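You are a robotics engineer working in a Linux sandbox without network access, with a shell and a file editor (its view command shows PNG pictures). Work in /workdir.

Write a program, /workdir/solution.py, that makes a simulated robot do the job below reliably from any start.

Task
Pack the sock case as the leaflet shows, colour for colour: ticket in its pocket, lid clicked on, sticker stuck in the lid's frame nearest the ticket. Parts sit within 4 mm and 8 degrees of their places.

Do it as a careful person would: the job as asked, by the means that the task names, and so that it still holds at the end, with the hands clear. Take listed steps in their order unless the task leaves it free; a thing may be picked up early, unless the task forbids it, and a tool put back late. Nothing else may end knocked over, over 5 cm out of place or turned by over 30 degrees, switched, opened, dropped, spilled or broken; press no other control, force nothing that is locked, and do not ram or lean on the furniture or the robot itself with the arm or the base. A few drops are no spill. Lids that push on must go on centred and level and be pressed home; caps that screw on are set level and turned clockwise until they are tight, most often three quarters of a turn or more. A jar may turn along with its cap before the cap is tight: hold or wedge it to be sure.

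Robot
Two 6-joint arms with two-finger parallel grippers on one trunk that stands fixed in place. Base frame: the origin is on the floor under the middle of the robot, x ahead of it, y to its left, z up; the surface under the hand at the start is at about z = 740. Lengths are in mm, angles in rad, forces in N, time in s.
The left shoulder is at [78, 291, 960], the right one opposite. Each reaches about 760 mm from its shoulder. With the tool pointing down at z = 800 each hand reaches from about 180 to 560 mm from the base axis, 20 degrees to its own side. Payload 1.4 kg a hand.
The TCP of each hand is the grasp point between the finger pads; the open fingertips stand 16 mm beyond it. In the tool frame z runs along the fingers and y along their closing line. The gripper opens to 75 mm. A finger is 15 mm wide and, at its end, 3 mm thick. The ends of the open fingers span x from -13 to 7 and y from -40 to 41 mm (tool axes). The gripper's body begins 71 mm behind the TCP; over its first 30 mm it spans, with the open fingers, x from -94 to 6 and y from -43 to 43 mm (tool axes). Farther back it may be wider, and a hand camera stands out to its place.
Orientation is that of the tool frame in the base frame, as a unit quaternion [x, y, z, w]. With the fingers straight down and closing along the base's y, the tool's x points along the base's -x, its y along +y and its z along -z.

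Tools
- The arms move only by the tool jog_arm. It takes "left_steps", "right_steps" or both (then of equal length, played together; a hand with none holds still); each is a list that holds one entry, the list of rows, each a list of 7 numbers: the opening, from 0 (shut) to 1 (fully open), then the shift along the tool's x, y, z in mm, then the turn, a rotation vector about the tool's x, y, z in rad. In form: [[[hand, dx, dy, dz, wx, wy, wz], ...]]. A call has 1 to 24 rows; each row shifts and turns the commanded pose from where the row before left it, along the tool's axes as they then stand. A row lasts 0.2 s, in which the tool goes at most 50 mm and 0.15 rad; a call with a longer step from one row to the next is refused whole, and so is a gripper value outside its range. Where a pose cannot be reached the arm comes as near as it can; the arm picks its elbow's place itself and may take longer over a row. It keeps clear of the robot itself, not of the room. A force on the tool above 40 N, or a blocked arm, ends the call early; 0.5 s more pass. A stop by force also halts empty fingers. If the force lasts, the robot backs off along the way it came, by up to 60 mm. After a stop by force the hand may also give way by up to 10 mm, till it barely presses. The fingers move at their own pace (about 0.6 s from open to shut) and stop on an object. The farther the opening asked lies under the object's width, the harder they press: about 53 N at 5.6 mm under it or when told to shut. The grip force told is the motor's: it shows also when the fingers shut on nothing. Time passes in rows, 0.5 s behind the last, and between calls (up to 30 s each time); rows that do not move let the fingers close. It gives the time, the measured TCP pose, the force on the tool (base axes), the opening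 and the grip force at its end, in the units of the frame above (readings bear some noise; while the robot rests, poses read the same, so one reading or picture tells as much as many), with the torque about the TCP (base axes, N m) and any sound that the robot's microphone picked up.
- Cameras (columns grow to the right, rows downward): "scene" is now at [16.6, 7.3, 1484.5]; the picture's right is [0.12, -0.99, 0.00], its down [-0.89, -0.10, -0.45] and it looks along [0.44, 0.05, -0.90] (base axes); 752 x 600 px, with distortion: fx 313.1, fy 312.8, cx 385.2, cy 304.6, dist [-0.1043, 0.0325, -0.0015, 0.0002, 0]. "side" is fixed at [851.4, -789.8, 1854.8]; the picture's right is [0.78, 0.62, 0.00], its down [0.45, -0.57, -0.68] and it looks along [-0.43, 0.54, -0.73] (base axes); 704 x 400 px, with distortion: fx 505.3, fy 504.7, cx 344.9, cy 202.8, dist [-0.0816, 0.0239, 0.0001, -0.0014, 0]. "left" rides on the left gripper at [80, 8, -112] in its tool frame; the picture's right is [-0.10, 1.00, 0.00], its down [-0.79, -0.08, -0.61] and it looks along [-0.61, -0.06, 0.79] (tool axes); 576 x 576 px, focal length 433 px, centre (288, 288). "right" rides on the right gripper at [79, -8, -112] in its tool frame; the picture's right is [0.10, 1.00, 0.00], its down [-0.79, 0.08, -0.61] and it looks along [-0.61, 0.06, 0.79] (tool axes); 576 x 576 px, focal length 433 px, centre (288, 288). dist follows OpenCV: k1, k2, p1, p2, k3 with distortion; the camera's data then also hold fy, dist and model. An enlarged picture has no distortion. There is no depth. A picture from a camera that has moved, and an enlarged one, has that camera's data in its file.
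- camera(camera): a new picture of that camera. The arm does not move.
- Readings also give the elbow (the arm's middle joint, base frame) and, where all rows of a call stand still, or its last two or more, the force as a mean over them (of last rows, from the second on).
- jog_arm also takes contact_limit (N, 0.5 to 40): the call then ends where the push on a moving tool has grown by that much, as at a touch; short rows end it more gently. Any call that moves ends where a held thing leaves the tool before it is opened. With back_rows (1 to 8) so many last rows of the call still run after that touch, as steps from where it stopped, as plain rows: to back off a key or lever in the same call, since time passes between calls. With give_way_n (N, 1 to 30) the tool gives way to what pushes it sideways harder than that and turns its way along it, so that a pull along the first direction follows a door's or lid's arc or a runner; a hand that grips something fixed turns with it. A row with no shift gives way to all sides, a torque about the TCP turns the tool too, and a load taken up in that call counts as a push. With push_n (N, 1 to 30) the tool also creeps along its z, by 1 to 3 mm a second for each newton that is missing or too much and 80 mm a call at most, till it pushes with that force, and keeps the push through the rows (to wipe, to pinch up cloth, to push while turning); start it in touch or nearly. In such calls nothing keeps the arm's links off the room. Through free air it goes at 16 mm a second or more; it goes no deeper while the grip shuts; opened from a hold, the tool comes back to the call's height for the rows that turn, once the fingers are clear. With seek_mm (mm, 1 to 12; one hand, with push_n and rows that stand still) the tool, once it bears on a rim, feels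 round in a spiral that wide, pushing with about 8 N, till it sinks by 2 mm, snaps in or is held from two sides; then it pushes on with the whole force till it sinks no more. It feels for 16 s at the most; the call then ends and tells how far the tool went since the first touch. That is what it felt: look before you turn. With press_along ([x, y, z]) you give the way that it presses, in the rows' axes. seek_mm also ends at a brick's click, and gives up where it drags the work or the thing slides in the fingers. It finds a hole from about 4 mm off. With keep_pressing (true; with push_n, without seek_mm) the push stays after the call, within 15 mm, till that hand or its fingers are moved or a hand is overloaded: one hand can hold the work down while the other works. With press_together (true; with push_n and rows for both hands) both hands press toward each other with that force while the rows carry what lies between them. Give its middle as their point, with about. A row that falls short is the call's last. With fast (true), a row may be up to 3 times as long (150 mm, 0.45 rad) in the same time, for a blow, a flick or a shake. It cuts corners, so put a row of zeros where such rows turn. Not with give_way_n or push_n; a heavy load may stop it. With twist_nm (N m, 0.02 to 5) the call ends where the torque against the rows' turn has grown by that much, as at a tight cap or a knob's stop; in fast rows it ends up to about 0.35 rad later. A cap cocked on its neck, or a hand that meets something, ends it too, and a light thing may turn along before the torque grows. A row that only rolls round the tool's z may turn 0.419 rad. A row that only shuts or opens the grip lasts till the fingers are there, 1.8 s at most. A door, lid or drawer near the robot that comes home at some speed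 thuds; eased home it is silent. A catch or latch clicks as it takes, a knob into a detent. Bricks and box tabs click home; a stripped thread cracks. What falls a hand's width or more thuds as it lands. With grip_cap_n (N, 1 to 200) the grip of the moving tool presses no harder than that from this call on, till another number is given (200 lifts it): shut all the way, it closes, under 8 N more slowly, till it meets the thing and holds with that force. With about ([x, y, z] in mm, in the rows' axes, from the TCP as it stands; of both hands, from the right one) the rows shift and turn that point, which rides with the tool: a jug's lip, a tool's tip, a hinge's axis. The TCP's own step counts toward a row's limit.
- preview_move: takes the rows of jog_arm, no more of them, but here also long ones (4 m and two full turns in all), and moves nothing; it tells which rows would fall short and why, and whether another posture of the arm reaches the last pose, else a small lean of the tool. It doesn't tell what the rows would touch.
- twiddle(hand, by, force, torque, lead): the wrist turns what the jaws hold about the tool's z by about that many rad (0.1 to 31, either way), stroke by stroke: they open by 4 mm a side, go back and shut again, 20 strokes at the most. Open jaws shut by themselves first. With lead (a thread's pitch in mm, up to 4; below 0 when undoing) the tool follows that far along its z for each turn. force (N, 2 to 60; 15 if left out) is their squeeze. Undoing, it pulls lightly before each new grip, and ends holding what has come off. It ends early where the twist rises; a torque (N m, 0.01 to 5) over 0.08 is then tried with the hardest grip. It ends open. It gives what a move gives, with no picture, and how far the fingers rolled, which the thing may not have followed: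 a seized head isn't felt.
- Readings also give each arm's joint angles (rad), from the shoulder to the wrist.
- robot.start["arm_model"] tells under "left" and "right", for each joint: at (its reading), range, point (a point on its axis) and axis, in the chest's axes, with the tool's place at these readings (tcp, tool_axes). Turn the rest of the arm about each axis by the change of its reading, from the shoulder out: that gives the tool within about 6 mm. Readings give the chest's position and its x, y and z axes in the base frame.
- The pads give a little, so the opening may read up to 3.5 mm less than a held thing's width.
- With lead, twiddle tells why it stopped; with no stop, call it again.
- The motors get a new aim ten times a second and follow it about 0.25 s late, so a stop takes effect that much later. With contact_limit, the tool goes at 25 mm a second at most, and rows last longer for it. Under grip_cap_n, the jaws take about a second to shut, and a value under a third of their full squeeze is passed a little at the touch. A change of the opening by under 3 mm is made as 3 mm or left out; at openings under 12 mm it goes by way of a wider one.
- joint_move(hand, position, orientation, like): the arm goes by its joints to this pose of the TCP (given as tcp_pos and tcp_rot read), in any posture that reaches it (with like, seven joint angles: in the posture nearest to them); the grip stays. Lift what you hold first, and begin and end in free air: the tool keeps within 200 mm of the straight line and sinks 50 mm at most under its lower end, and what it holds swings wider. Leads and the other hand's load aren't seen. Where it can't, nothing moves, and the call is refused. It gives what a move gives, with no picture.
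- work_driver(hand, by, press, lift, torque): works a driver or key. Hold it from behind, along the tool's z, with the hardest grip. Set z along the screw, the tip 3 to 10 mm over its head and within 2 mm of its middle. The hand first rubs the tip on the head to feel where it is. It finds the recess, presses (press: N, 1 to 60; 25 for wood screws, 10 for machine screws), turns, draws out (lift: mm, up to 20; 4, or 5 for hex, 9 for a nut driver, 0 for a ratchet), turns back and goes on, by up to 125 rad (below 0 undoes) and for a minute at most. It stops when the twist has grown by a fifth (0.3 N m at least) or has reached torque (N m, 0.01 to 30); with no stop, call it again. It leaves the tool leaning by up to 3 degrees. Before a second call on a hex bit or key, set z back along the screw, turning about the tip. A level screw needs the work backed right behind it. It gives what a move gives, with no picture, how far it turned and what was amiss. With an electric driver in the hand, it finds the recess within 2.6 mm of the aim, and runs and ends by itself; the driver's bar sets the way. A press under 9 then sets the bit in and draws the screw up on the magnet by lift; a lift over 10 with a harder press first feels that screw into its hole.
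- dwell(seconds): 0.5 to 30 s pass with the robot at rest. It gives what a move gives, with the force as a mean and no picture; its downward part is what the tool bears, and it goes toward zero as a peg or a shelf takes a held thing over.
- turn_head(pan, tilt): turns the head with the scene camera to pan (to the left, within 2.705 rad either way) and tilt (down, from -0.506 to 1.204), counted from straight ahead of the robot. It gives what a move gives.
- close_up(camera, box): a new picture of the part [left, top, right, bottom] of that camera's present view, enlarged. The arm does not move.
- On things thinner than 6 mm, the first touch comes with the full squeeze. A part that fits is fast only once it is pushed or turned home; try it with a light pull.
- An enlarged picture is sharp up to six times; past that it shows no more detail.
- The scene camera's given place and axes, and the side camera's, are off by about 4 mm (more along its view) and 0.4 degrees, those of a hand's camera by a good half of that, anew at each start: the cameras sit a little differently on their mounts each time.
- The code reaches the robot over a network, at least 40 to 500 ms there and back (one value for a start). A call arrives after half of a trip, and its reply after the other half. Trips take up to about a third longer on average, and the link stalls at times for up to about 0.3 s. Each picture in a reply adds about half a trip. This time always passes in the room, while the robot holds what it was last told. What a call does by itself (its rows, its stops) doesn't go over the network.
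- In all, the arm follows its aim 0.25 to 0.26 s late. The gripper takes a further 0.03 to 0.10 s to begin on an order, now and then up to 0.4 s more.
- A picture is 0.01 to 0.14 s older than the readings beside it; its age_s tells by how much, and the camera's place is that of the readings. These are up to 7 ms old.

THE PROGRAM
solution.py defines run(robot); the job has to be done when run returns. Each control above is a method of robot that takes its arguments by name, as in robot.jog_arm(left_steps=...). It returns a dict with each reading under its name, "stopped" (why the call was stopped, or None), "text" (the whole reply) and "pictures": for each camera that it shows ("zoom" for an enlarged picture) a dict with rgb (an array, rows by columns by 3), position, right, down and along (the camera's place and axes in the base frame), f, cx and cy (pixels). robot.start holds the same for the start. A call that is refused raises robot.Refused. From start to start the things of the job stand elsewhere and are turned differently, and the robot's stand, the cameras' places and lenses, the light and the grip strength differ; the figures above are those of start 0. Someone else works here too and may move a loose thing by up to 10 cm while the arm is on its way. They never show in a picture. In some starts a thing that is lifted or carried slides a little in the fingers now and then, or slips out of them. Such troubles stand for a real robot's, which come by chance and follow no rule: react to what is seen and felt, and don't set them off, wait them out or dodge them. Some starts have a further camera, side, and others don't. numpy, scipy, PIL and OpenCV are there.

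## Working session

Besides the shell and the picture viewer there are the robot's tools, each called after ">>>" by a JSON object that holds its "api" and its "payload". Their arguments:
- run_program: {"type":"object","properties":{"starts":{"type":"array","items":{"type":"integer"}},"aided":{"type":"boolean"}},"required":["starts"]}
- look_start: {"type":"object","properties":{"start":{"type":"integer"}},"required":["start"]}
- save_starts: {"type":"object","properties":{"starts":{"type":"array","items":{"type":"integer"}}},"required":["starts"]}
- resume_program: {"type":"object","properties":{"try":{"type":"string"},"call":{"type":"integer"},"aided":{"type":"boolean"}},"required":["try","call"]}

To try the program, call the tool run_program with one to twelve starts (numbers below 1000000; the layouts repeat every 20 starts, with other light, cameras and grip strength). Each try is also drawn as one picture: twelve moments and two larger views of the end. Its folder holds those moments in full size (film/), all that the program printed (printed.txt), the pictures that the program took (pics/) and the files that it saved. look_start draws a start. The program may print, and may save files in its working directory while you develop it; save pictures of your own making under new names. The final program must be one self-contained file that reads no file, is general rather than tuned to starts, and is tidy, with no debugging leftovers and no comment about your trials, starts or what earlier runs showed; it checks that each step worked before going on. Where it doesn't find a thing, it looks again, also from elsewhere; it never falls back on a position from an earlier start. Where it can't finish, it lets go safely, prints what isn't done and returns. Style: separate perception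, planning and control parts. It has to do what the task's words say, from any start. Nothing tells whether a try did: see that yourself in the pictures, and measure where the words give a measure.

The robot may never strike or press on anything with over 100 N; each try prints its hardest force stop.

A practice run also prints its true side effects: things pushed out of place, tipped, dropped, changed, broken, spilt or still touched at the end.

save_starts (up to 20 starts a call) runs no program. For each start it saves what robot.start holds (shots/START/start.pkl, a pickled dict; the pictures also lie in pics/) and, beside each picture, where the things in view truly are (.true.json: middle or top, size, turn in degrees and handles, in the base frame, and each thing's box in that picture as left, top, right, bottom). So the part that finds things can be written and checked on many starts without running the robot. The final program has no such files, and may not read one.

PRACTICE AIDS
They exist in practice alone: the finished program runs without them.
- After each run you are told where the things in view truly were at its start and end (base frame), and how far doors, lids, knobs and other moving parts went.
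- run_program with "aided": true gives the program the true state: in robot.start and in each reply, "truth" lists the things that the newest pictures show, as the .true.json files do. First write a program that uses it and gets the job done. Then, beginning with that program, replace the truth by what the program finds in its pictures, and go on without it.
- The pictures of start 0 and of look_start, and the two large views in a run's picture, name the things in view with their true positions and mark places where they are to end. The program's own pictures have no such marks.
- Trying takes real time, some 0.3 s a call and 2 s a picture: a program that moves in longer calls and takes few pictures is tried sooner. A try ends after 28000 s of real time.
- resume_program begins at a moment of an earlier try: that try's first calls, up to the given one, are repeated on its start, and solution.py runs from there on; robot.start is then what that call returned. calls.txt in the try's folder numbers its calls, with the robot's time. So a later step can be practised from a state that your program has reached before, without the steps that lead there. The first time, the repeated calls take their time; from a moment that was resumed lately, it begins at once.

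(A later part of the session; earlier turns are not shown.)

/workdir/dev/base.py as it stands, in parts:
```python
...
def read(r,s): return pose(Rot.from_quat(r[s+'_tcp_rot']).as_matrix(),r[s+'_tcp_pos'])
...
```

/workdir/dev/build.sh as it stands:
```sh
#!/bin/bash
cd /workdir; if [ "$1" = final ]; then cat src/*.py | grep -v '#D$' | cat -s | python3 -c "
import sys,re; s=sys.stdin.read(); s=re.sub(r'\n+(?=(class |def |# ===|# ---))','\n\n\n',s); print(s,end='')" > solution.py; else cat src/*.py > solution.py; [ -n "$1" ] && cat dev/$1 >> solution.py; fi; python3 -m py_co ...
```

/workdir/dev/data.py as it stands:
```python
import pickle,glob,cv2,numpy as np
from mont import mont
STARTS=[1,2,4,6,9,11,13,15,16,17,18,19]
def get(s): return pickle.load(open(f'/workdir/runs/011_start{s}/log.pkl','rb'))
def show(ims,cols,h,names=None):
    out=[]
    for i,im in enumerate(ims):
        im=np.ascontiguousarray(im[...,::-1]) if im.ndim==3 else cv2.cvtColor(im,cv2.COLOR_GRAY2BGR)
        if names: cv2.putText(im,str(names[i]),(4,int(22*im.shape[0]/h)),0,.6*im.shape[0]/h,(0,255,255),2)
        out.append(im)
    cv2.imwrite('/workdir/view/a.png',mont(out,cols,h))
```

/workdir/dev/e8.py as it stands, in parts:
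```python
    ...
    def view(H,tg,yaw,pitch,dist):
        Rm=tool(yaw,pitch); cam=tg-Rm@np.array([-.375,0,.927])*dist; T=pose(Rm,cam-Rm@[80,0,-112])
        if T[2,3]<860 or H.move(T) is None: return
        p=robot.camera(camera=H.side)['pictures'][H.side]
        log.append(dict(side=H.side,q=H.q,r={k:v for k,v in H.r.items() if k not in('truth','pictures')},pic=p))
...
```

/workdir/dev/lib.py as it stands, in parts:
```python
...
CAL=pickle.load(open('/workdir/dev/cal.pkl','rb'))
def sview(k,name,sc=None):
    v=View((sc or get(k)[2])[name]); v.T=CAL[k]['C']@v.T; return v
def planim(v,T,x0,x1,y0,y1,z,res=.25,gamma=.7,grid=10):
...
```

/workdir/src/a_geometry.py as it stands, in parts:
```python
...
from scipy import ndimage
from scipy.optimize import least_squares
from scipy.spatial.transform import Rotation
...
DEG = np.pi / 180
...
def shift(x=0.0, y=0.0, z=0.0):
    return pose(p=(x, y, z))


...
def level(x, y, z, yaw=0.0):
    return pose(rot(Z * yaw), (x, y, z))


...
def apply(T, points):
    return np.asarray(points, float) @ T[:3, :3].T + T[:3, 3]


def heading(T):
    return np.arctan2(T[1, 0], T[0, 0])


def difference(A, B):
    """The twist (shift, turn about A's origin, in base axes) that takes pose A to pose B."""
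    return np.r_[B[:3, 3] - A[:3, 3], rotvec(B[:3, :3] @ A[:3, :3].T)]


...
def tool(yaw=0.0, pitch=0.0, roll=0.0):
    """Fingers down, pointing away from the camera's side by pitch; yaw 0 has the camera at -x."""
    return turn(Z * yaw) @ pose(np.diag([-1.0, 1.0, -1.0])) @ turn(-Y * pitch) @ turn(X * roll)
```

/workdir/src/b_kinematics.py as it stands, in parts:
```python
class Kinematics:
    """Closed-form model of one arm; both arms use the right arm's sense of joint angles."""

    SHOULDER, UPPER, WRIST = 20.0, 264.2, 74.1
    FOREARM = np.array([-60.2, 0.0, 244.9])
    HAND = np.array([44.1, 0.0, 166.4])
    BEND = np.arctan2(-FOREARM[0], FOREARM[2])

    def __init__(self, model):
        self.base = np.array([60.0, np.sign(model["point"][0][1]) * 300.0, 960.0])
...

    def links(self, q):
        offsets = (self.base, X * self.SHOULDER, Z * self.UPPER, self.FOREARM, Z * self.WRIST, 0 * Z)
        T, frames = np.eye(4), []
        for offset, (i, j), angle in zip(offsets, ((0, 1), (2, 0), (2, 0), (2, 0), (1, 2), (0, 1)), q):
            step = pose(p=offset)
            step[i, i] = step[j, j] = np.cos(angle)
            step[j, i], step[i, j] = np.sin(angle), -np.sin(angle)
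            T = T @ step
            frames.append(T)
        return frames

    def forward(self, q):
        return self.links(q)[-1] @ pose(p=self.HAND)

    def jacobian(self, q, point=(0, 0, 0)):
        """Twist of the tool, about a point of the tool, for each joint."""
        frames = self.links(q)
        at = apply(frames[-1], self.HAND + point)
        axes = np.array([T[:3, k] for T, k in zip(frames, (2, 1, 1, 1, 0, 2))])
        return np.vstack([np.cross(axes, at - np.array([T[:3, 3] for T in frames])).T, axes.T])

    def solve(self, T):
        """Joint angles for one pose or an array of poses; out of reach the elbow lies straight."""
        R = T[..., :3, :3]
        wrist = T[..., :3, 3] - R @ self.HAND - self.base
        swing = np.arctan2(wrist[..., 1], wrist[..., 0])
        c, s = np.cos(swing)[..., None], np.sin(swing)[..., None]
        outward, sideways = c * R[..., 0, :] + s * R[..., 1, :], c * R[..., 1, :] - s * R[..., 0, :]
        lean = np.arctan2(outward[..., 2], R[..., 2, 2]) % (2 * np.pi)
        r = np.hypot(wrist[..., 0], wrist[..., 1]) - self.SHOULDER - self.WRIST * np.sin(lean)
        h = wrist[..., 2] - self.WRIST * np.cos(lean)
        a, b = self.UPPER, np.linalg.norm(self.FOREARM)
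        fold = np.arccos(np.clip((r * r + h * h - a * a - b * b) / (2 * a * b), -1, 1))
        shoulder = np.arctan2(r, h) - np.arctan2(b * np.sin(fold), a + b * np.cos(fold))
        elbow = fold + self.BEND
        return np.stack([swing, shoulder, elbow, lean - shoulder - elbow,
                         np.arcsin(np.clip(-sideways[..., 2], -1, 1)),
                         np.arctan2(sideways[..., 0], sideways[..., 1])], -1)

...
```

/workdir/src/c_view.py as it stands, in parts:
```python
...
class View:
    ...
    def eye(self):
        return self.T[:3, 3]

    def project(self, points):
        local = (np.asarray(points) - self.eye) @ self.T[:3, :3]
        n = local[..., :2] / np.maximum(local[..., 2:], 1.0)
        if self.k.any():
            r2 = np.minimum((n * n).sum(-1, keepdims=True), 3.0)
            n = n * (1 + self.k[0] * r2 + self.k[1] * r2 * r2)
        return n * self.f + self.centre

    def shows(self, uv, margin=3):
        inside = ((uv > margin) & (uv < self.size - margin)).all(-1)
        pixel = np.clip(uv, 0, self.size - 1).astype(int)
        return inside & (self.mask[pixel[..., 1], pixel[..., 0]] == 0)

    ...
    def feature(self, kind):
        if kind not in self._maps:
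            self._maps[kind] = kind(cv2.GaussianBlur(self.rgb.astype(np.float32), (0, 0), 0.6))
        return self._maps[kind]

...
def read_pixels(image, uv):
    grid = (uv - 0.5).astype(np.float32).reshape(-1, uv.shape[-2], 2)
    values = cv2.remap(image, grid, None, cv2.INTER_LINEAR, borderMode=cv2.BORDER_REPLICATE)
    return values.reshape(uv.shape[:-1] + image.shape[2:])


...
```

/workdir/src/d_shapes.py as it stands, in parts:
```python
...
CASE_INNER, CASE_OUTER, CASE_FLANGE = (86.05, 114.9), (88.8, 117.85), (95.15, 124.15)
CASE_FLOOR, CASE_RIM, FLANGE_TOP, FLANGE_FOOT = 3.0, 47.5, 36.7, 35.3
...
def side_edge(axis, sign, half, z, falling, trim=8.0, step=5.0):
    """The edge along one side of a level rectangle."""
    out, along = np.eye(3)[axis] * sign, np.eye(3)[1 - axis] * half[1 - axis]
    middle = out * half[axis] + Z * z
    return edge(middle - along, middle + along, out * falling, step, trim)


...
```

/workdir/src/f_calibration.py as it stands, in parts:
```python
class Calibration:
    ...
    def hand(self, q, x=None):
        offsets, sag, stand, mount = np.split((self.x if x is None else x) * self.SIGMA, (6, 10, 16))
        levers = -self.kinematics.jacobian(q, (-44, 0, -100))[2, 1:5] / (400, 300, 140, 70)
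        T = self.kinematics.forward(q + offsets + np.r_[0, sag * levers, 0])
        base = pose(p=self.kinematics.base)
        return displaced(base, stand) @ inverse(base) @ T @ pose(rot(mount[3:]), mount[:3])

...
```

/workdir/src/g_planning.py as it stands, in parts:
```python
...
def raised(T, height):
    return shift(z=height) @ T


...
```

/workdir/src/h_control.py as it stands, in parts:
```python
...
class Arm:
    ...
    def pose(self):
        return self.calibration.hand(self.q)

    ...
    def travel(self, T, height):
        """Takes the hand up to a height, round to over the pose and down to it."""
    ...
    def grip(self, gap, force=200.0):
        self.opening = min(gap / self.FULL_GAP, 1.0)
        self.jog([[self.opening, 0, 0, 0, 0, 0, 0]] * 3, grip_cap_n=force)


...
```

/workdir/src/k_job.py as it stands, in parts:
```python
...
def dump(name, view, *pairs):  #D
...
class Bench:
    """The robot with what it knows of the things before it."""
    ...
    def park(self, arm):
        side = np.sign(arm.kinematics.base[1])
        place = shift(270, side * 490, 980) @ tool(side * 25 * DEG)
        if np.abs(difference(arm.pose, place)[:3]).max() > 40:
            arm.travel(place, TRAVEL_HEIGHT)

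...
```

View /workdir/view/a.png

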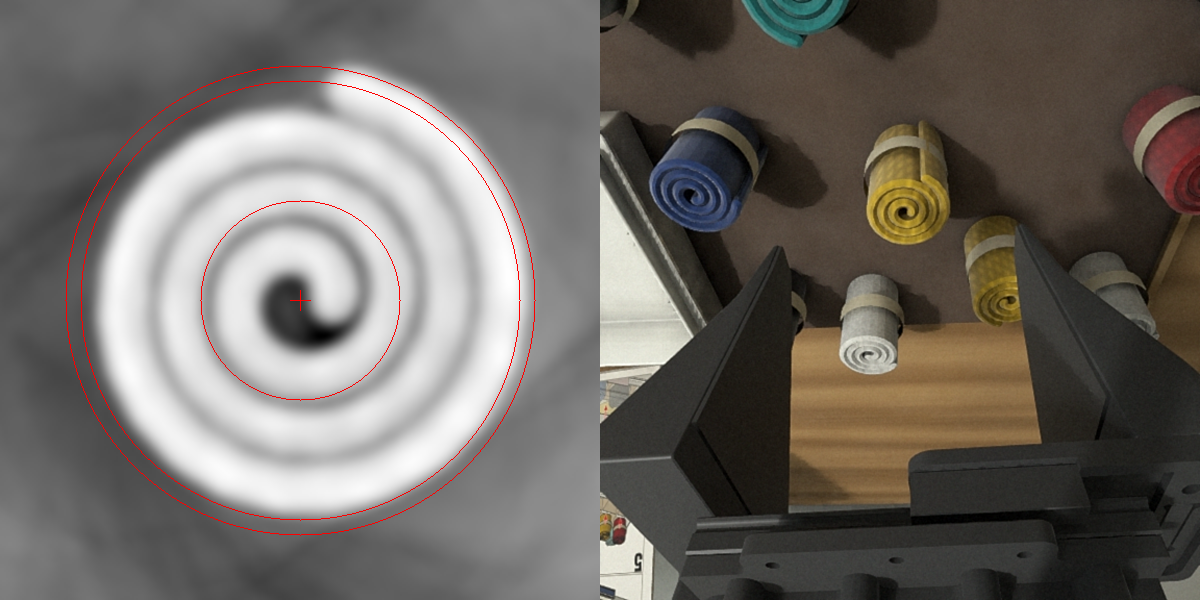

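```bash
cd /workdir && cat > src/e_rolls.py <<'E'
# ---------------------------------------------------------------------------------------------
# Rolls. A roll's frame lies in its middle; seen from its top, its groove winds out to the left.
# ---------------------------------------------------------------------------------------------

ROLL_RADIUS, ROLL_HALF = 23.5, 33.0
GROOVE_PITCH, GROOVE_START = 5.55, 6.4


def plan_pixels(view, T, half, step):
    """A grid on the x-y plane of a pose: its points in that frame and their pixels."""
    xs, ys = (np.arange(-h, h + step / 2, step) for h in half)
    grid = np.stack([*np.meshgrid(xs, ys, indexing="ij"), np.zeros((len(xs), len(ys)))], -1)
    return grid, view.project(apply(T, grid))


def find_spirals(view, T, half, sense=1, least=0.3, step=0.7):
    """Spirals of one sense on the x-y plane of a pose, as (strength, pose), the clearest first."""
    grid, uv = plan_pixels(view, T, np.add(half, 20), step)
    image, shown = read_pixels(view.feature(brightness), uv), view.shows(uv)
    detail = image - cv2.GaussianBlur(image, (0, 0), 2 / step)
    detail = shown * detail / np.sqrt(cv2.GaussianBlur(detail ** 2, (0, 0), 2 / step) + 0.01 ** 2)
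    x, y = np.mgrid[-27:28, -27:28] * step
    r = np.hypot(x, y)
    ring = (r > 4) & (r < 18.5)
    wave = ring * np.exp(1j * (2 * np.pi * (r - GROOVE_START) / GROOVE_PITCH - sense * np.arctan2(y, x)))
    response = -fftconvolve(detail, wave[::-1, ::-1], "same") * np.sqrt(2) / ring.sum()
    strength = np.abs(response)
    peaks = np.argwhere((strength == ndimage.maximum_filter(strength, int(50 / step))) & (strength > least))
    found = [(strength[i, j], T @ level(*grid[i, j], -sense * np.angle(response[i, j]))) for i, j in peaks]
    return sorted(found, key=lambda spiral: -spiral[0])


def top_colour(view, top):
    """The colour of a roll's end, of what the picture shows of it."""
    grid, uv = plan_pixels(view, top, (17, 17), 1.0)
    inside = (np.linalg.norm(grid, axis=-1) < 17) & view.shows(uv)
    return np.percentile(read_pixels(view.rgb, uv)[inside], 65, axis=0)


def case_white(view, case):
    """The colour that the case's rim has in the picture."""
    half = np.add(CASE_INNER, CASE_OUTER) / 2
    rim = np.vstack([side_edge(axis, sign, half, CASE_RIM, 1)[:, :3]
                     for axis, sign in itertools.product((0, 1), (1, -1))])
    uv = view.project(apply(case, rim))
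    return np.percentile(read_pixels(view.rgb, uv)[view.shows(uv)], 70, axis=0)


E
sed -i 's/^from scipy.optimize import least_squares/from scipy.optimize import least_squares\nfrom scipy.signal import fftconvolve/' src/a_geometry.py
cd dev && cat > roll2.py <<'E'
from lib import *
rows=[]
for k in STARTS:
    s,d,sc,log=get(k); v=sview(k,'rolls',sc); case=CAL[k]['case']
    W=case_white(sview(k,'case',sc),case)
    t0=time.time(); f=find_spirals(v,level(430,250,815),(300,350),least=.2); g=find_spirals(v,level(430,250,815),(300,350),sense=-1,least=.1)
    print(k,W,'%.1fs'%(time.time()-t0),np.array([a for a,_ in f]),'mirror max %.2f'%g[0][0])
    for a,T in f:
        if a<.3: continue
        tr=[t for t in s['truth'] if 'roll' in t['name'] and np.hypot(*(T[:2,3]-t['centre'][:2]))<20]
        c=top_colour(v,T)
        rows.append((tr[0]['name'].split()[0] if tr else '?',k,np.log((c+8)/(W+8)),((np.degrees(heading(T))-tr[0]['yaw']+180)%360-180) if tr else 0))
for n in sorted({r[0] for r in rows}):
    L=np.array([r[2] for r in rows if r[0]==n]); F=np.c_[L.mean(1),L-L.mean(1,keepdims=True)]
    print(n,len(L),F.mean(0),'sd',F.std(0),'bright range',F[:,0].min().round(2),F[:,0].max().round(2),'yaw err',np.round(np.percentile([r[3] for r in rows if r[0]==n],[0,50,100])))
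E
python3 roll2.py
```

```text
1 [200. 194. 180.] 0.4s [0.78 0.77 0.76 0.74 0.73 0.73 0.72 0.7  0.69 0.69 0.68 0.63 0.24 0.24 0.23 0.22 0.22 0.21 0.21] mirror max 0.54
2 [255. 255. 253.] 0.3s [0.81 0.79 0.79 0.77 0.76 0.76 0.75 0.74 0.73 0.73 0.65 0.64 0.26 0.23 0.22 0.22 0.22 0.22 0.22 0.21] mirror max 0.47
4 [250.7 237.  212. ] 0.3s [0.79 0.78 0.74 0.71 0.71 0.71 0.71 0.69 0.68 0.68 0.66 0.58 0.26 0.26 0.25 0.23 0.22 0.22 0.21 0.21 0.21] mirror max 0.50
6 [219. 223. 219.] 0.3s [0.8  0.78 0.77 0.76 0.76 0.75 0.74 0.69 0.69 0.68 0.66 0.66 0.26 0.23 0.22 0.22 0.21] mirror max 0.48
9 [211. 215. 220.] 0.3s [0.79 0.78 0.75 0.74 0.73 0.73 0.71 0.69 0.68 0.66 0.65 0.26 0.22 0.21 0.21 0.2  0.2 ] mirror max 0.44
11 [230. 231. 228.] 0.3s [0.79 0.78 0.75 0.69 0.68 0.67 0.67 0.66 0.66 0.66 0.6  0.58 0.27 0.23 0.22 0.21 0.2  0.2 ] mirror max 0.53
13 [212. 204. 187.] 0.3s [0.81 0.77 0.75 0.75 0.73 0.71 0.71 0.7  0.68 0.67 0.64 0.63 0.25 0.2 ] mirror max 0.52
15 [209. 213. 208.] 0.3s [0.8  0.8  0.79 0.79 0.79 0.76 0.75 0.74 0.74 0.71 0.65 0.64 0.27 0.26 0.24 0.21] mirror max 0.54
16 [254. 254. 240.] 0.3s [0.81 0.8  0.77 0.75 0.71 0.71 0.69 0.67 0.67 0.67 0.66 0.22 0.2 ] mirror max 0.46
17 [233. 223. 202.] 0.3s [0.79 0.77 0.75 0.74 0.73 0.72 0.69 0.68 0.66 0.6  0.45 0.26 0.23 0.22 0.21 0.21 0.2 ] mirror max 0.50
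18 [245.  244.7 230. ] 0.3s [0.79 0.76 0.76 0.75 0.74 0.72 0.71 0.69 0.69 0.67 0.57 0.22 0.22 0.21 0.2 ] mirror max 0.47
19 [198. 196. 187.] 0.3s [0.76 0.76 0.76 0.75 0.74 0.74 0.74 0.71 0.7  0.69 0.6  0.28 0.22 0.21 0.21 0.21 0.21 0.21 0.21 0.21] mirror max 0.46
? 23 [-1.32 -0.27 -0.08  0.34] sd [0.32 0.02 0.01 0.01] bright range -2.04 -0.94 yaw err [0. 0. 0.]
black 24 [-1.41 -0.02 -0.02  0.03] sd [0.07 0.01 0.   0.01] bright range -1.58 -1.24 yaw err [-18.  -8. 173.]
blue 1 [-1.17 -0.26 -0.07  0.32] sd [0. 0. 0. 0.] bright range -1.17 -1.17 yaw err [-8. -8. -8.]
red 24 [-1.18  0.54 -0.29 -0.24] sd [0.18 0.02 0.01 0.01] bright range -1.94 -0.98 yaw err [-12.  -4.   2.]
teal 24 [-1.03 -0.49  0.23  0.26] sd [0.27 0.02 0.01 0.01] bright range -1.78 -0.71 yaw err [-10.  -1.  20.]
white 22 [-0.26  0.   -0.   -0.  ] sd [0.07 0.01 0.   0.01] bright range -0.37 -0.09 yaw err [-4.  1.  6.]
yellow 21 [-0.81  0.4   0.22 -0.62] sd [0.13 0.01 0.01 0.01] bright range -1.24 -0.53 yaw err [-6. -1.  3.]
```

```bash
cd /workdir/dev && python3 -c "
from lib import *
ims=[]
for k in STARTS:
    s,d,sc,log=get(k); v=sview(k,'full',sc); c=CAL[k]['case']
    ims.append(planim(v,c,-150,450,-500,500,-9,res=2,grid=50))
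show(ims,4,285,STARTS)
"
```

```text
(no output)
```

View /workdir/view/a.png

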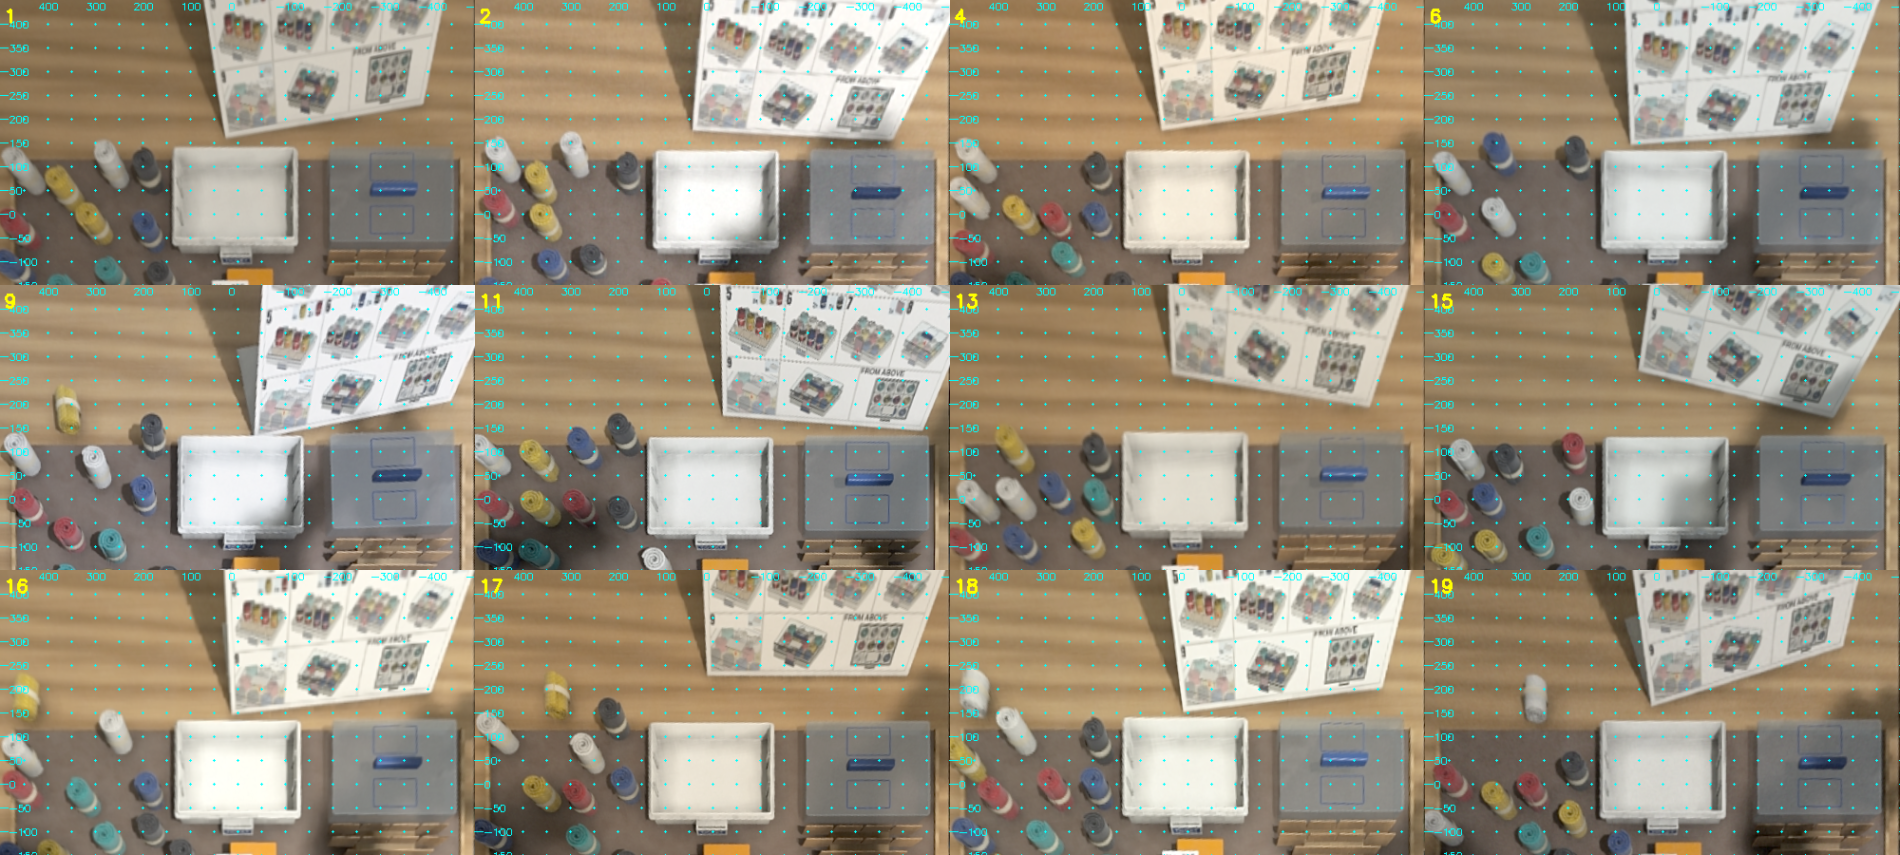

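```bash
cd /workdir && ls -la --time-style=full-iso runs/011_start*/printed.txt | awk '{print $7,$9}' | head -12; cat > dev/e13.py <<'E'
def run(robot):
    bench = Bench(robot)
    bench.park(bench.left); bench.park(bench.right)
    texts = set()
    def ok(arm, T, up=90):
        rows, C = [], arm.command
        for P in (raised(T, up), T):
            d = difference(C, P); A = C[:3, :3].T
            rows.append([0.2, *(A @ d[:3]).tolist(), *(A @ d[3:]).tolist()]); C = P
        r = robot.preview_move(**{arm.side + "_steps": [rows]})
        t = "\n".join(l for l in r["text"].split("\n") if not l.startswith(("left_", "right_", "time_s", "chest", "head")))
        if len(texts) < 5 and t[:30] not in texts: texts.add(t[:30]); print(t[:400])
        return "short" not in t or "no row" in t.lower()
    def limit(arm, make):
        lo, hi = 150, 230
        if not ok(arm, make(hi)): return "far"
        while hi - lo > 2.6:
            m = (lo + hi) / 2
            if ok(arm, make(m)): hi = m
            else: lo = m
        return hi
    arm = bench.right
    arm.travel(shift(330, -260, 950) @ tool(), 900)
    for y in (-211, -411):
        for end in (1, -1):
            for z in (816, 826):
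                print(y, end, z, [(p, limit(arm, lambda x: shift(x, y, z) @ tool(-end * np.pi / 2, p * DEG))) for p in (-20, 0, 20)])
    for z in (791, 800):
        print("divider", z, [(p, limit(arm, lambda x: shift(x, -260 + 54, z) @ tool(-np.pi / 2, p * DEG))) for p in (-20, 0, 20)])
    arm = bench.left
    arm.travel(shift(330, 300, 950) @ tool(), 900)
    for y in (200, 358):
        for yaw in (0, 60):
            print("roll", y, yaw, [(p, limit(arm, lambda x: shift(x, y, 811) @ tool(yaw * DEG, p * DEG))) for p in (-30, -15, 0, 15)])
E
dev/build.sh e13.py
```

```text
01:08:00.371324800 runs/011_start1/printed.txt
01:07:42.143324031 runs/011_start11/printed.txt
01:08:12.207325299 runs/011_start13/printed.txt
01:07:42.095324029 runs/011_start15/printed.txt
01:07:42.239324035 runs/011_start16/printed.txt
01:07:59.711324772 runs/011_start17/printed.txt
01:08:34.587326243 runs/011_start18/printed.txt
01:07:57.915324697 runs/011_start19/printed.txt
01:07:58.335324714 runs/011_start2/printed.txt
01:08:16.563325483 runs/011_start4/printed.txt
01:08:14.783325408 runs/011_start6/printed.txt
01:08:15.315325430 runs/011_start9/printed.txt
```

>>> {"api": "run_program", "payload": {"starts": [17]}}

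```text
start 17: the program ran to its end; ended at 86 s after 250 calls; force stops 0; side effects: none; picture: runs/013_start17/film.png
truly, at the start (base frame, mm): long divider middle [296.0, -260.0, 774.0], turned -90.0 degrees; long divider middle [271.0, -260.0, 774.0], turned -90.0 degrees; short divider middle [246.0, -260.0, 774.0], turned -90.0 degrees; short divider middle [221.0, -260.0, 774.0], turned -90.0 degrees; short divider middle [196.0, -260.0, 774.0], turned -90.0 degrees; pink ticket middle [171.0, -260.0, 786.0], turned -90.0 degrees; teal rolled face cloth middle [270.0, 296.0, 782.0], turned -90.0 degrees; white rolled face cloth middle [443.0, 285.0, 782.0], turned 7.0 degrees; white rolled face cloth middle [486.0, 466.0, 782.0], turned -157.0 degrees; teal rolled face cloth middle [186.0, 358.0, 782.0], turned 5.0 degrees; red sock roll middle [354.0, 300.0, 782.0], turned 8.0 degrees; yellow sock roll middle [574.0, 357.0, 764.0], turned 91.0 degrees; red sock roll middle [191.0, 453.0, 782.0], turned -1.0 degrees; yellow sock roll middle [365.0, 378.0, 782.0], turned -121.0 degrees; black sock roll middle [514.0, 235.0, 782.0], turned -143.0 degrees; black sock roll middle [220.0, 200.0, 782.0], turned 37.0 degrees
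truly, at the end (base frame, mm): long divider middle [296.0, -260.0, 774.0], turned -90.0 degrees; long divider middle [271.0, -260.0, 774.0], turned -90.0 degrees; short divider middle [246.0, -260.0, 774.0], turned -90.0 degrees; short divider middle [221.0, -260.0, 774.0], turned -90.0 degrees; short divider middle [196.0, -260.0, 774.0], turned -90.0 degrees; pink ticket middle [171.0, -260.0, 786.0], turned -90.0 degrees; teal rolled face cloth middle [270.0, 296.0, 782.0], turned -90.0 degrees; white rolled face cloth middle [443.0, 285.0, 782.0], turned 7.0 degrees; white rolled face cloth middle [486.0, 466.0, 782.0], turned -157.0 degrees; teal rolled face cloth middle [186.0, 358.0, 782.0], turned 5.0 degrees; red sock roll middle [354.0, 300.0, 782.0], turned 8.0 degrees; yellow sock roll middle [574.0, 357.0, 764.0], turned 91.0 degrees; red sock roll middle [191.0, 453.0, 782.0], turned -1.0 degrees; yellow sock roll middle [365.0, 378.0, 782.0], turned -121.0 degrees; black sock roll middle [514.0, 235.0, 782.0], turned -143.0 degrees; black sock roll middle [220.0, 200.0, 782.0], turned 37.0 degrees
every row is in reach
right hand would fall short: row 2 (row 2: the arm would meet the robot's body; short by 62.0 mm and 0.0 rad; no clear posture reaches the last pose from here)
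-211 1 816 [(-20, 227.5), (0, 222.5), (20, 'far')]
-211 1 826 [(-20, 227.5), (0, 217.5), (20, 'far')]
-211 -1 816 [(-20, 227.5), (0, 222.5), (20, 222.5)]
-211 -1 826 [(-20, 227.5), (0, 217.5), (20, 220.0)]
-411 1 816 [(-20, 222.5), (0, 222.5), (20, 222.5)]
-411 1 826 [(-20, 217.5), (0, 217.5), (20, 220.0)]
-411 -1 816 [(-20, 227.5), (0, 222.5), (20, 'far')]
-411 -1 826 [(-20, 227.5), (0, 217.5), (20, 'far')]
divider 791 [(-20, 227.5), (0, 227.5), (20, 'far')]
divider 800 [(-20, 227.5), (0, 227.5), (20, 'far')]
left hand would fall short: row 2 (row 2: the arm would meet the robot's body; short by 63.0 mm and 0.0 rad; no clear posture reaches the last pose from here)
roll 200 0 [(-30, 180.0), (-15, 175.0), (0, 172.5), (15, 187.5)]
roll 200 60 [(-30, 207.5), (-15, 212.5), (0, 220.0), (15, 225.0)]
roll 358 0 [(-30, 180.0), (-15, 177.5), (0, 185.0), (15, 210.0)]
roll 358 60 [(-30, 207.5), (-15, 212.5), (0, 220.0), (15, 225.0)]
```

```bash
cd /workdir && cat > dev/e14.py <<'E'
def run(robot):
    import pickle
    bench = Bench(robot)
    bench.park(bench.left); bench.park(bench.right)
    log = []
    def ok(arm, T, up=90):
        rows, C = [], arm.command
        for P in (raised(T, up), T):
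            d = difference(C, P); A = C[:3, :3].T
            rows.append([arm.opening, *(A @ d[:3]).tolist(), *(A @ d[3:]).tolist()]); C = P
        t = robot.preview_move(**{arm.side + "_steps": [rows]})["text"]
        log.append((arm.side, arm.gap, T, t))
        return "robot's body" not in t
    def limit(arm, make):
        lo, hi = 140, 236
        while hi - lo > 1.6:
            m = (lo + hi) / 2
            if ok(arm, make(m)): hi = m
            else: lo = m
        return hi
    arm = bench.right
    arm.travel(shift(330, -260, 950) @ tool(), 900)
    for gap in (10, 0):
        arm.grip(gap)
        for z in (770, 791, 805, 816, 826, 840, 860):
            print(gap, z, [(end, p, limit(arm, lambda x: shift(x, -261, z) @ tool(-end * np.pi / 2, p * DEG))) for end, p in ((1, -20), (1, 0), (-1, 0), (-1, 20), (1, 20))])
    arm.grip(10)
    for y in (-411, -211):
        print(y, [(end, p, limit(arm, lambda x: shift(x, y, 820) @ tool(-end * np.pi / 2, p * DEG))) for end, p in ((1, -20), (1, 0), (-1, 0), (-1, 20))])
    print("roll", [(r, limit(arm, lambda x: shift(x, -261, 820) @ tool(-np.pi / 2, 0, r * DEG))) for r in (-20, -10, -5, 5, 10, 20)])
    pickle.dump(log, open("log.pkl", "wb"))
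E
dev/build.sh e14.py
```

```text
(no output)
```

>>> {"api": "run_program", "payload": {"starts": [17]}}

```text
start 17: the program ran to its end; ended at 162 s after 510 calls; force stops 0; side effects: none; picture: runs/014_start17/film.png
truly, at the start (base frame, mm): long divider middle [296.0, -260.0, 774.0], turned -90.0 degrees; long divider middle [271.0, -260.0, 774.0], turned -90.0 degrees; short divider middle [246.0, -260.0, 774.0], turned -90.0 degrees; short divider middle [221.0, -260.0, 774.0], turned -90.0 degrees; short divider middle [196.0, -260.0, 774.0], turned -90.0 degrees; pink ticket middle [171.0, -260.0, 786.0], turned -90.0 degrees; teal rolled face cloth middle [270.0, 296.0, 782.0], turned -90.0 degrees; white rolled face cloth middle [443.0, 285.0, 782.0], turned 7.0 degrees; white rolled face cloth middle [486.0, 466.0, 782.0], turned -157.0 degrees; teal rolled face cloth middle [186.0, 358.0, 782.0], turned 5.0 degrees; red sock roll middle [354.0, 300.0, 782.0], turned 8.0 degrees; yellow sock roll middle [574.0, 357.0, 764.0], turned 91.0 degrees; red sock roll middle [191.0, 453.0, 782.0], turned -1.0 degrees; yellow sock roll middle [365.0, 378.0, 782.0], turned -121.0 degrees; black sock roll middle [514.0, 235.0, 782.0], turned -143.0 degrees; black sock roll middle [220.0, 200.0, 782.0], turned 37.0 degrees
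truly, at the end (base frame, mm): long divider middle [296.0, -260.0, 774.0], turned -90.0 degrees; long divider middle [271.0, -260.0, 774.0], turned -90.0 degrees; short divider middle [246.0, -260.0, 774.0], turned -90.0 degrees; short divider middle [221.0, -260.0, 774.0], turned -90.0 degrees; short divider middle [196.0, -260.0, 774.0], turned -90.0 degrees; pink ticket middle [171.0, -260.0, 786.0], turned -90.0 degrees; teal rolled face cloth middle [270.0, 296.0, 782.0], turned -90.0 degrees; white rolled face cloth middle [443.0, 285.0, 782.0], turned 7.0 degrees; white rolled face cloth middle [486.0, 466.0, 782.0], turned -157.0 degrees; teal rolled face cloth middle [186.0, 358.0, 782.0], turned 5.0 degrees; red sock roll middle [354.0, 300.0, 782.0], turned 8.0 degrees; yellow sock roll middle [574.0, 357.0, 764.0], turned 91.0 degrees; red sock roll middle [191.0, 453.0, 782.0], turned -1.0 degrees; yellow sock roll middle [365.0, 378.0, 782.0], turned -121.0 degrees; black sock roll middle [514.0, 235.0, 782.0], turned -143.0 degrees; black sock roll middle [220.0, 200.0, 782.0], turned 37.0 degrees
10 770 [(1, -20, 207.5), (1, 0, 207.5), (-1, 0, 207.5), (-1, 20, 201.5), (1, 20, 207.5)]
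10 791 [(1, -20, 206.0), (1, 0, 195.5), (-1, 0, 195.5), (-1, 20, 195.5), (1, 20, 195.5)]
10 805 [(1, -20, 201.5), (1, 0, 192.5), (-1, 0, 192.5), (-1, 20, 195.5), (1, 20, 194.0)]
10 816 [(1, -20, 201.5), (1, 0, 188.0), (-1, 0, 188.0), (-1, 20, 189.5), (1, 20, 189.5)]
10 826 [(1, -20, 195.5), (1, 0, 183.5), (-1, 0, 183.5), (-1, 20, 185.0), (1, 20, 185.0)]
10 840 [(1, -20, 186.5), (1, 0, 179.0), (-1, 0, 179.0), (-1, 20, 179.0), (1, 20, 179.0)]
10 860 [(1, -20, 176.0), (1, 0, 174.5), (-1, 0, 174.5), (-1, 20, 174.5), (1, 20, 174.5)]
0 770 [(1, -20, 207.5), (1, 0, 207.5), (-1, 0, 207.5), (-1, 20, 201.5), (1, 20, 207.5)]
0 791 [(1, -20, 206.0), (1, 0, 201.5), (-1, 0, 200.0), (-1, 20, 201.5), (1, 20, 189.5)]
0 805 [(1, -20, 201.5), (1, 0, 186.5), (-1, 0, 186.5), (-1, 20, 189.5), (1, 20, 188.0)]
0 816 [(1, -20, 201.5), (1, 0, 182.0), (-1, 0, 182.0), (-1, 20, 183.5), (1, 20, 183.5)]
0 826 [(1, -20, 200.0), (1, 0, 177.5), (-1, 0, 177.5), (-1, 20, 179.0), (1, 20, 179.0)]
0 840 [(1, -20, 180.5), (1, 0, 173.0), (-1, 0, 173.0), (-1, 20, 174.5), (1, 20, 173.0)]
0 860 [(1, -20, 170.0), (1, 0, 171.5), (-1, 0, 168.5), (-1, 20, 168.5), (1, 20, 168.5)]
-411 [(1, -20, 186.5), (1, 0, 186.5), (-1, 0, 141.5), (-1, 20, 141.5)]
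-211 [(1, -20, 198.5), (1, 0, 186.5), (-1, 0, 186.5), (-1, 20, 188.0)]
roll [(-20, 213.5), (-10, 195.5), (-5, 191.0), (5, 183.5), (10, 180.5), (20, 177.5)]
```

```bash
cd /workdir && python3 - <<'E'
import re
p='src/b_kinematics.py'; s=open(p).read()
a=s.index('    def links(self, q):'); b=s.index('    def solve(self, T):')
s=s[:a]+'''    def links(self, q):
        offsets = (self.base, X * self.SHOULDER, Z * self.UPPER, self.FOREARM, Z * self.WRIST, 0 * Z)
        planes = ((0, 1), (2, 0), (2, 0), (2, 0), (1, 2), (0, 1))
        T, frames = np.eye(4), []
        for offset, (i, j), angle in zip(offsets, planes, np.moveaxis(q, -1, 0)):
            step = np.tile(pose(p=offset), angle.shape + (1, 1))
            step[..., i, i] = step[..., j, j] = np.cos(angle)
            step[..., j, i], step[..., i, j] = np.sin(angle), -np.sin(angle)
            T = T @ step
            frames.append(T)
        return frames

    def forward(self, q):
        return self.links(q)[-1] @ pose(p=self.HAND)

    def jacobian(self, q, point=(0, 0, 0)):
        """Twist of the tool, about a point of the tool, for each joint."""
        frames = self.links(q)
        at = frames[-1] @ np.r_[self.HAND + point, 1]
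        axes = np.stack([T[..., :3, k] for T, k in zip(frames, (2, 1, 1, 1, 0, 2))], -1)
        levers = np.stack([at[..., :3] - T[..., :3, 3] for T in frames], -1)
        return np.concatenate([np.cross(axes, levers, axis=-2), axes], -2)

'''+s[b:]
s=s.replace('"""Closed-form model of one arm; both arms use the right arm\'s sense of joint angles."""','"""Closed-form model of an arm, in the right arm\'s sense of joint angles; it takes arrays too."""')
s=s.replace('"""Joint angles for one pose or an array of poses; out of reach the elbow lies straight."""','"""Joint angles for a pose; out of reach the elbow lies straight."""')
open(p,'w').write(s)
p='src/f_calibration.py'; s=open(p).read()
s=s.replace('''        levers = -self.kinematics.jacobian(q, (-44, 0, -100))[2, 1:5] / (400, 300, 140, 70)
        T = self.kinematics.forward(q + offsets + np.r_[0, sag * levers, 0])
''','''        levers = -self.kinematics.jacobian(q, (-44, 0, -100))[..., 2, :] / (1, 400, 300, 140, 70, 1)
        T = self.kinematics.forward(q + offsets + np.r_[0, sag, 0] * levers)
''')
open(p,'w').write(s)
E
cd dev && cat > t1.py <<'E'
from lib import *
print(type(CAL[1]['left']), CAL[1]['left'] if not isinstance(CAL[1]['left'],dict) else CAL[1]['left'].keys())
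import os; print(sorted(os.listdir('../shots')), os.listdir('../shots/0'))
E
python3 t1.py | cut -c1-600
```

```text
<class 'tuple'> (array([ 0.42,  0.54, -0.18,  0.88,  0.04, -0.34, -0.08, -0.05, -0.31, -0.86,  1.92, -0.63, -0.61,  0.36, -0.2 ,  0.13, -0.71, -0.22,  0.27,  0.72, -0.84,  0.1 ]), array([[ 0.48,  0.  ,  0.  ,  0.  ,  0.  ,  0.  ,  0.  ,  0.  ,  0.  ,  0.  ,  0.  ,  0.  ,  0.  ,  0.  ,  0.  ,  0.  ,  0.  ,  0.  ,  0.  ,  0.  ,  0.  ,  0.  ],
       [-0.02,  0.52,  0.  ,  0.  ,  0.  ,  0.  ,  0.  ,  0.  ,  0.  ,  0.  ,  0.  ,  0.  ,  0.  ,  0.  ,  0.  ,  0.  ,  0.  ,  0.  ,  0.  ,  0.  ,  0.  ,  0.  ],
       [ 0.04, -0.22,  0.57,  0.  ,  0.  ,  0.  ,  0.  ,  0.  ,  0.  ,  0.  ,  0.  ,  0.  ,  0.  ,  0.  ,  0.  ,  0.  ,  0.  ,  0.  ,  0.  ,  0.  ,  0.  ,  0.  ],
       [-0.01,  0.01, -0.12,  0.14,  0.  ,  0.  ,  0.  ,  0.  ,  0.  ,  0.  ,  0.  ,  0.  ,  0.  ,  0.  ,  0.  ,  0.  ,  0.  ,  0.  ,  0.  ,  0.  ,  0.  ,  0.  ],
       [ 0.01,  0.  , -0.01,  0.02,  0.08,  0.  ,  0.  ,  0.  ,  0.  ,  0.  ,  0.  ,  0.  ,  0.  ,  0.  ,  0.  ,  0.  ,  0.  ,  0.  ,  0.  ,  0.  ,  0.  ,  0.  ],
       [ 0.11, -0.  , -0.  ,  0.01, -0.  ,  0.13,  0.  ,  0.  ,  0.  ,  0.  ,  0.  ,  0.  ,  0.  ,  0.  ,  0.  ,  0.  ,  0.  ,  0.  ,  0.  ,  0.  ,  0.  ,  0.  ],
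       [ 0.04, -0.6 , -0.18, -0.12,  0.12,  0.  ,  0.41,  0.  ,  0.  ,  0.  ,  0.  ,  0.  ,  0.  ,  0.  ,  0.  ,  0.  ,  0.  ,  0.  ,  0.  ,  0.  ,  0.  ,  0.  ],
       [-0.03, -0.02, -0.56, -0.47, -0.13,  0.01, -0.13,  0.46,  0.  ,  0.  ,  0.  ,  0.  ,  0.  ,  0.  ,  0.  ,  0.  ,  0.  ,  0.  ,  0.  ,  0.  ,  0.  ,  0.  ],
       [-0.06,  0.12, -0.13, -0.05, -0.06, -0.08,  0.14, -0.44,  0.68,  0.  ,  0.  ,  0.  ,  0.  ,  0.  ,  0.  ,  0.  ,  0.  ,  0.  ,  0.  ,  0.  ,  0.  ,  0.  ],
       [ 0.04, -0.04,  0.04,  0.21,  0.12,  0.02,  0.07,  0.28,  0.18,  0.6 ,  0.  ,  0.  ,  0.  ,  0.  ,  0.  ,  0.  ,  0.  ,  0.  ,  0.  ,  0.  ,  0.  ,  0.  ],
       [-0.21, -0.19,  0.09,  0.12, -0.02, -0.12, -0.02,  0.15,  0.08, -0.  ,  0.16,  0.  ,  0.  ,  0.  ,  0.  ,  0.  ,  0.  ,  0.  ,  0.  ,  0.  ,  0.  ,  0.  ],
       [-0.51,  0.09, -0.07, -0.03,  0.13, -0.26, -0.01, -0.07, -0.05,  0.01,  0.22,  0.23,  0.  ,  0.  ,  0.  ,  0.  ,  0.  ,  0.  ,  0.  ,  0.  ,  0.  ,  0.  ],
       [ 0.06,  0.22,  0.33, -0.57,  0.08,  0.03,  0.12,  0.08, -0.05,  0.11,  0.11, -0.17,  0.4 ,  0.  ,  0.  ,  0.  ,  0.  ,  0.  ,  0.  ,  0.  ,  0.  ,  0.  ],
       [-0.02, -0.06, -0.12, -0.  ,  0.43, -0.07, -0.17, -0.21,  0.02, -0.05,  0.02, -0.16,  0.17,  0.52,  0.  ,  0.  ,  0.  ,  0.  ,  0.  ,  0.  ,  0.  ,  0.  ],
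       [ 0.02, -0.28, -0.13, -0.02, -0.14,  0.05, -0.58, -0.36, -0.11,  0.16,  0.14, -0.16,  0.39, -0.18,  0.22,  0.  ,  0.  ,  0.  ,  0.  ,  0.  ,  0.  ,  0.  ],
       [-0.48, -0.02,  0.03, -0.  ,  0.09,  0.51,  0.01,  0.01,  0.03, -0.02, -0.48, -0.36, -0.01, -0.11,  0.03,  0.23,  0.  ,  0.  ,  0.  ,  0.  ,  0.  ,  0.  ],
       [ 0.02,  0.01, -0.07,  0.14, -0.05, -0.02,  0.06,  0.01, -0.04, -0.17,  0.31, -0.44, -0.08, -0.05, -0.23,  0.08,  0.71,  0.  ,  0.  ,  0.  ,  0.  ,  0.  ],
       [ 0.02,  0.07, -0.09,  0.14, -0.04, -0.06,  0.01, -0.02, -0.12,  0.06, -0.23, -0.13,  0.03,  0.06, -0.  , -0.42,  0.02,  0.77,  0.  ,  0.  ,  0.  ,  0.  ],
       [-0.  , -0.04, -0.03,  0.02, -0.  ,  0.01, -0.04, -0.02,  0.06,  0.07, -0.1 ,  0.14,  0.28, -0.09, -0.63,  0.03,  0.01,  0.02,  0.67,  0.  ,  0.  ,  0.  ],
       [ 0.17,  0.  ,  0.06, -0.17, -0.2 ,  0.07,  0.01, -0.04,  0.12, -0.11, -0.08, -0.08, -0.04,  0.31, -0.04,  0.2 ,  0.01,  0.17,  0.01,  0.38,  0.  ,  0.  ],
       [-0.02, -0.02,  0.04, -0.15, -0.02, -0.  , -0.05, -0.19, -0.25, -0.25, -0.06,  0.1 , -0.28, -0.09, -0.21, -0.04, -0.1 , -0.  , -0.04,  0.  ,  0.37,  0.  ],
       [ 0.  , -0.04,  0.05, -0.08,  0.02, -0.71, -0.  ,  0.03, -0.01,  0.01, -0.4 , -0.28,  0.  , -0.21,  0.05,  0.19, -0.  , -0.01,  0.01, -0.01, -0.01,  0.36]]), [(array([-0.4 ,  0.41,  1.44,  0.91,  0.  ,  0.  ]), array([[ -0.88,   0.37,   0.3 , 453.09],
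       [  0.35,   0.93,  -0.13, 136.57],
       [ -0.32,  -0.01,  -0.95, 944.57],
       [  0.  ,   0.  ,   0.  ,   1.  ]]), array([[  1.22,   0.  ,   0.  ,   0.  ,   0.  ,   0.  ],
       [ -0.27,   0.9 ,   0.  ,   0.  ,   0.  ,   0.  ],
       [ -0.18,   0.41,   1.12,   0.  ,   0.  ,   0.  ],
       [  0.11,   0.66,  -0.31, 235.08,   0.  ,   0.  ],
       [ -0.46,  -0.04,  -0.42,   4.47, 235.83,   0.  ],
       [  0.14,   0.29,  -0.01,  -8.37,  -6.31, 242.74]])), (array([-0.52,  0.49,  1.44,  0.83, -0.21, -0.47]), array([[ -0.92,  -0.02,   0.38, 460.21],
       [ -0.01,   1.  ,   0.02,  95.07],
       [ -0.38,   0.01,  -0.92, 916.99],
       [  0.  ,   0.  ,   0.  ,   1.  ]]), array([[  1.32,   0.  ,   0.  ,   0.  ,   0.  ,   0.  ],
       [ -0.08,   0.79,   0.  ,   0.  ,   0.  ,   0.  ],
       [ -0.16,   0.01,   1.39,   0.  ,   0.  ,   0.  ],
       [  0.02,   0.79,  -0.  , 230.86,   0.  ,   0.  ],
       [ -0.44,  -0.02,  -0.39,   8.4 , 228.57,   0.  ],
       [  0.1 ,   0.27,  -0.06,  -9.87,  -8.21, 241.68]])), (array([-0.14,  0.93,  0.69,  1.4 ,  0.47,  1.32]), array([[ -0.13,   0.99,  -0.01, 545.39],
       [  0.88,   0.11,  -0.47, 194.62],
       [ -0.46,  -0.06,  -0.89, 917.97],
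       [  0.  ,   0.  ,   0.  ,   1.  ]]), array([[  0.88,   0.  ,   0.  ,   0.  ,   0.  ,   0.  ],
       [ -0.15,   0.61,   0.  ,   0.  ,   0.  ,   0.  ],
       [ -0.09,   0.14,   1.42,   0.  ,   0.  ,   0.  ],
       [  0.01,   0.44,  -0.33, 240.57,   0.  ,   0.  ],
       [ -0.84,  -0.07,  -0.08,   3.22, 218.66,   0.  ],
       [  0.15,  -0.1 ,  -0.05,   8.35, -14.  , 243.51]])), (array([-0.44,  0.8 ,  1.07,  1.07, -0.01, -0.04]), array([[ -0.92,   0.37,   0.15, 483.51],
       [  0.37,   0.93,  -0.06, 104.04],
       [ -0.16,  -0.  ,  -0.99, 879.63],
       [  0.  ,   0.  ,   0.  ,   1.  ]]), array([[  1.52,   0.  ,   0.  ,   0.  ,   0.  ,   0.  ],
       [ -0.13,   1.19,   0.  ,   0.  ,   0.  ,   0.  ],
       [ -0.05,   0.22,   1.45,   0.  ,   0.  ,   0.  ],
       [  0.09,   0.66,  -0.17, 225.05,   0.  ,   0.  ],
       [ -0.3 ,  -0.03,  -0.26,   8.99, 236.74,   0.  ],
       [  0.  ,   0.13,  -0.  , -10.5 ,  -6.58, 259.48]]))], array([[  -0.1 ,   -0.79,   -0.61,   78.76],
       [   1.  ,   -0.08,   -0.06,    7.98],
       [   0.  ,   -0.61,    0.79, -112.37],
       [   0.  ,    0.  ,    0.  ,    1.  ]]), array([[  -0.1 ,   -0.79,   -0.61,   78.77],
       [   1.  ,   -0.08,   -0.06,    8.01],
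       [   0.  ,   -0.61,    0.79, -112.67],
       [   0.  ,    0.  ,    0.  ,    1.  ]]))
['0', '1', '10', '11', '12', '13', '14', '15', '16', '17', '18', '19', '2', '3', '4', '5', '6', '7', '8', '9'] ['start.pkl', 'pics']
```

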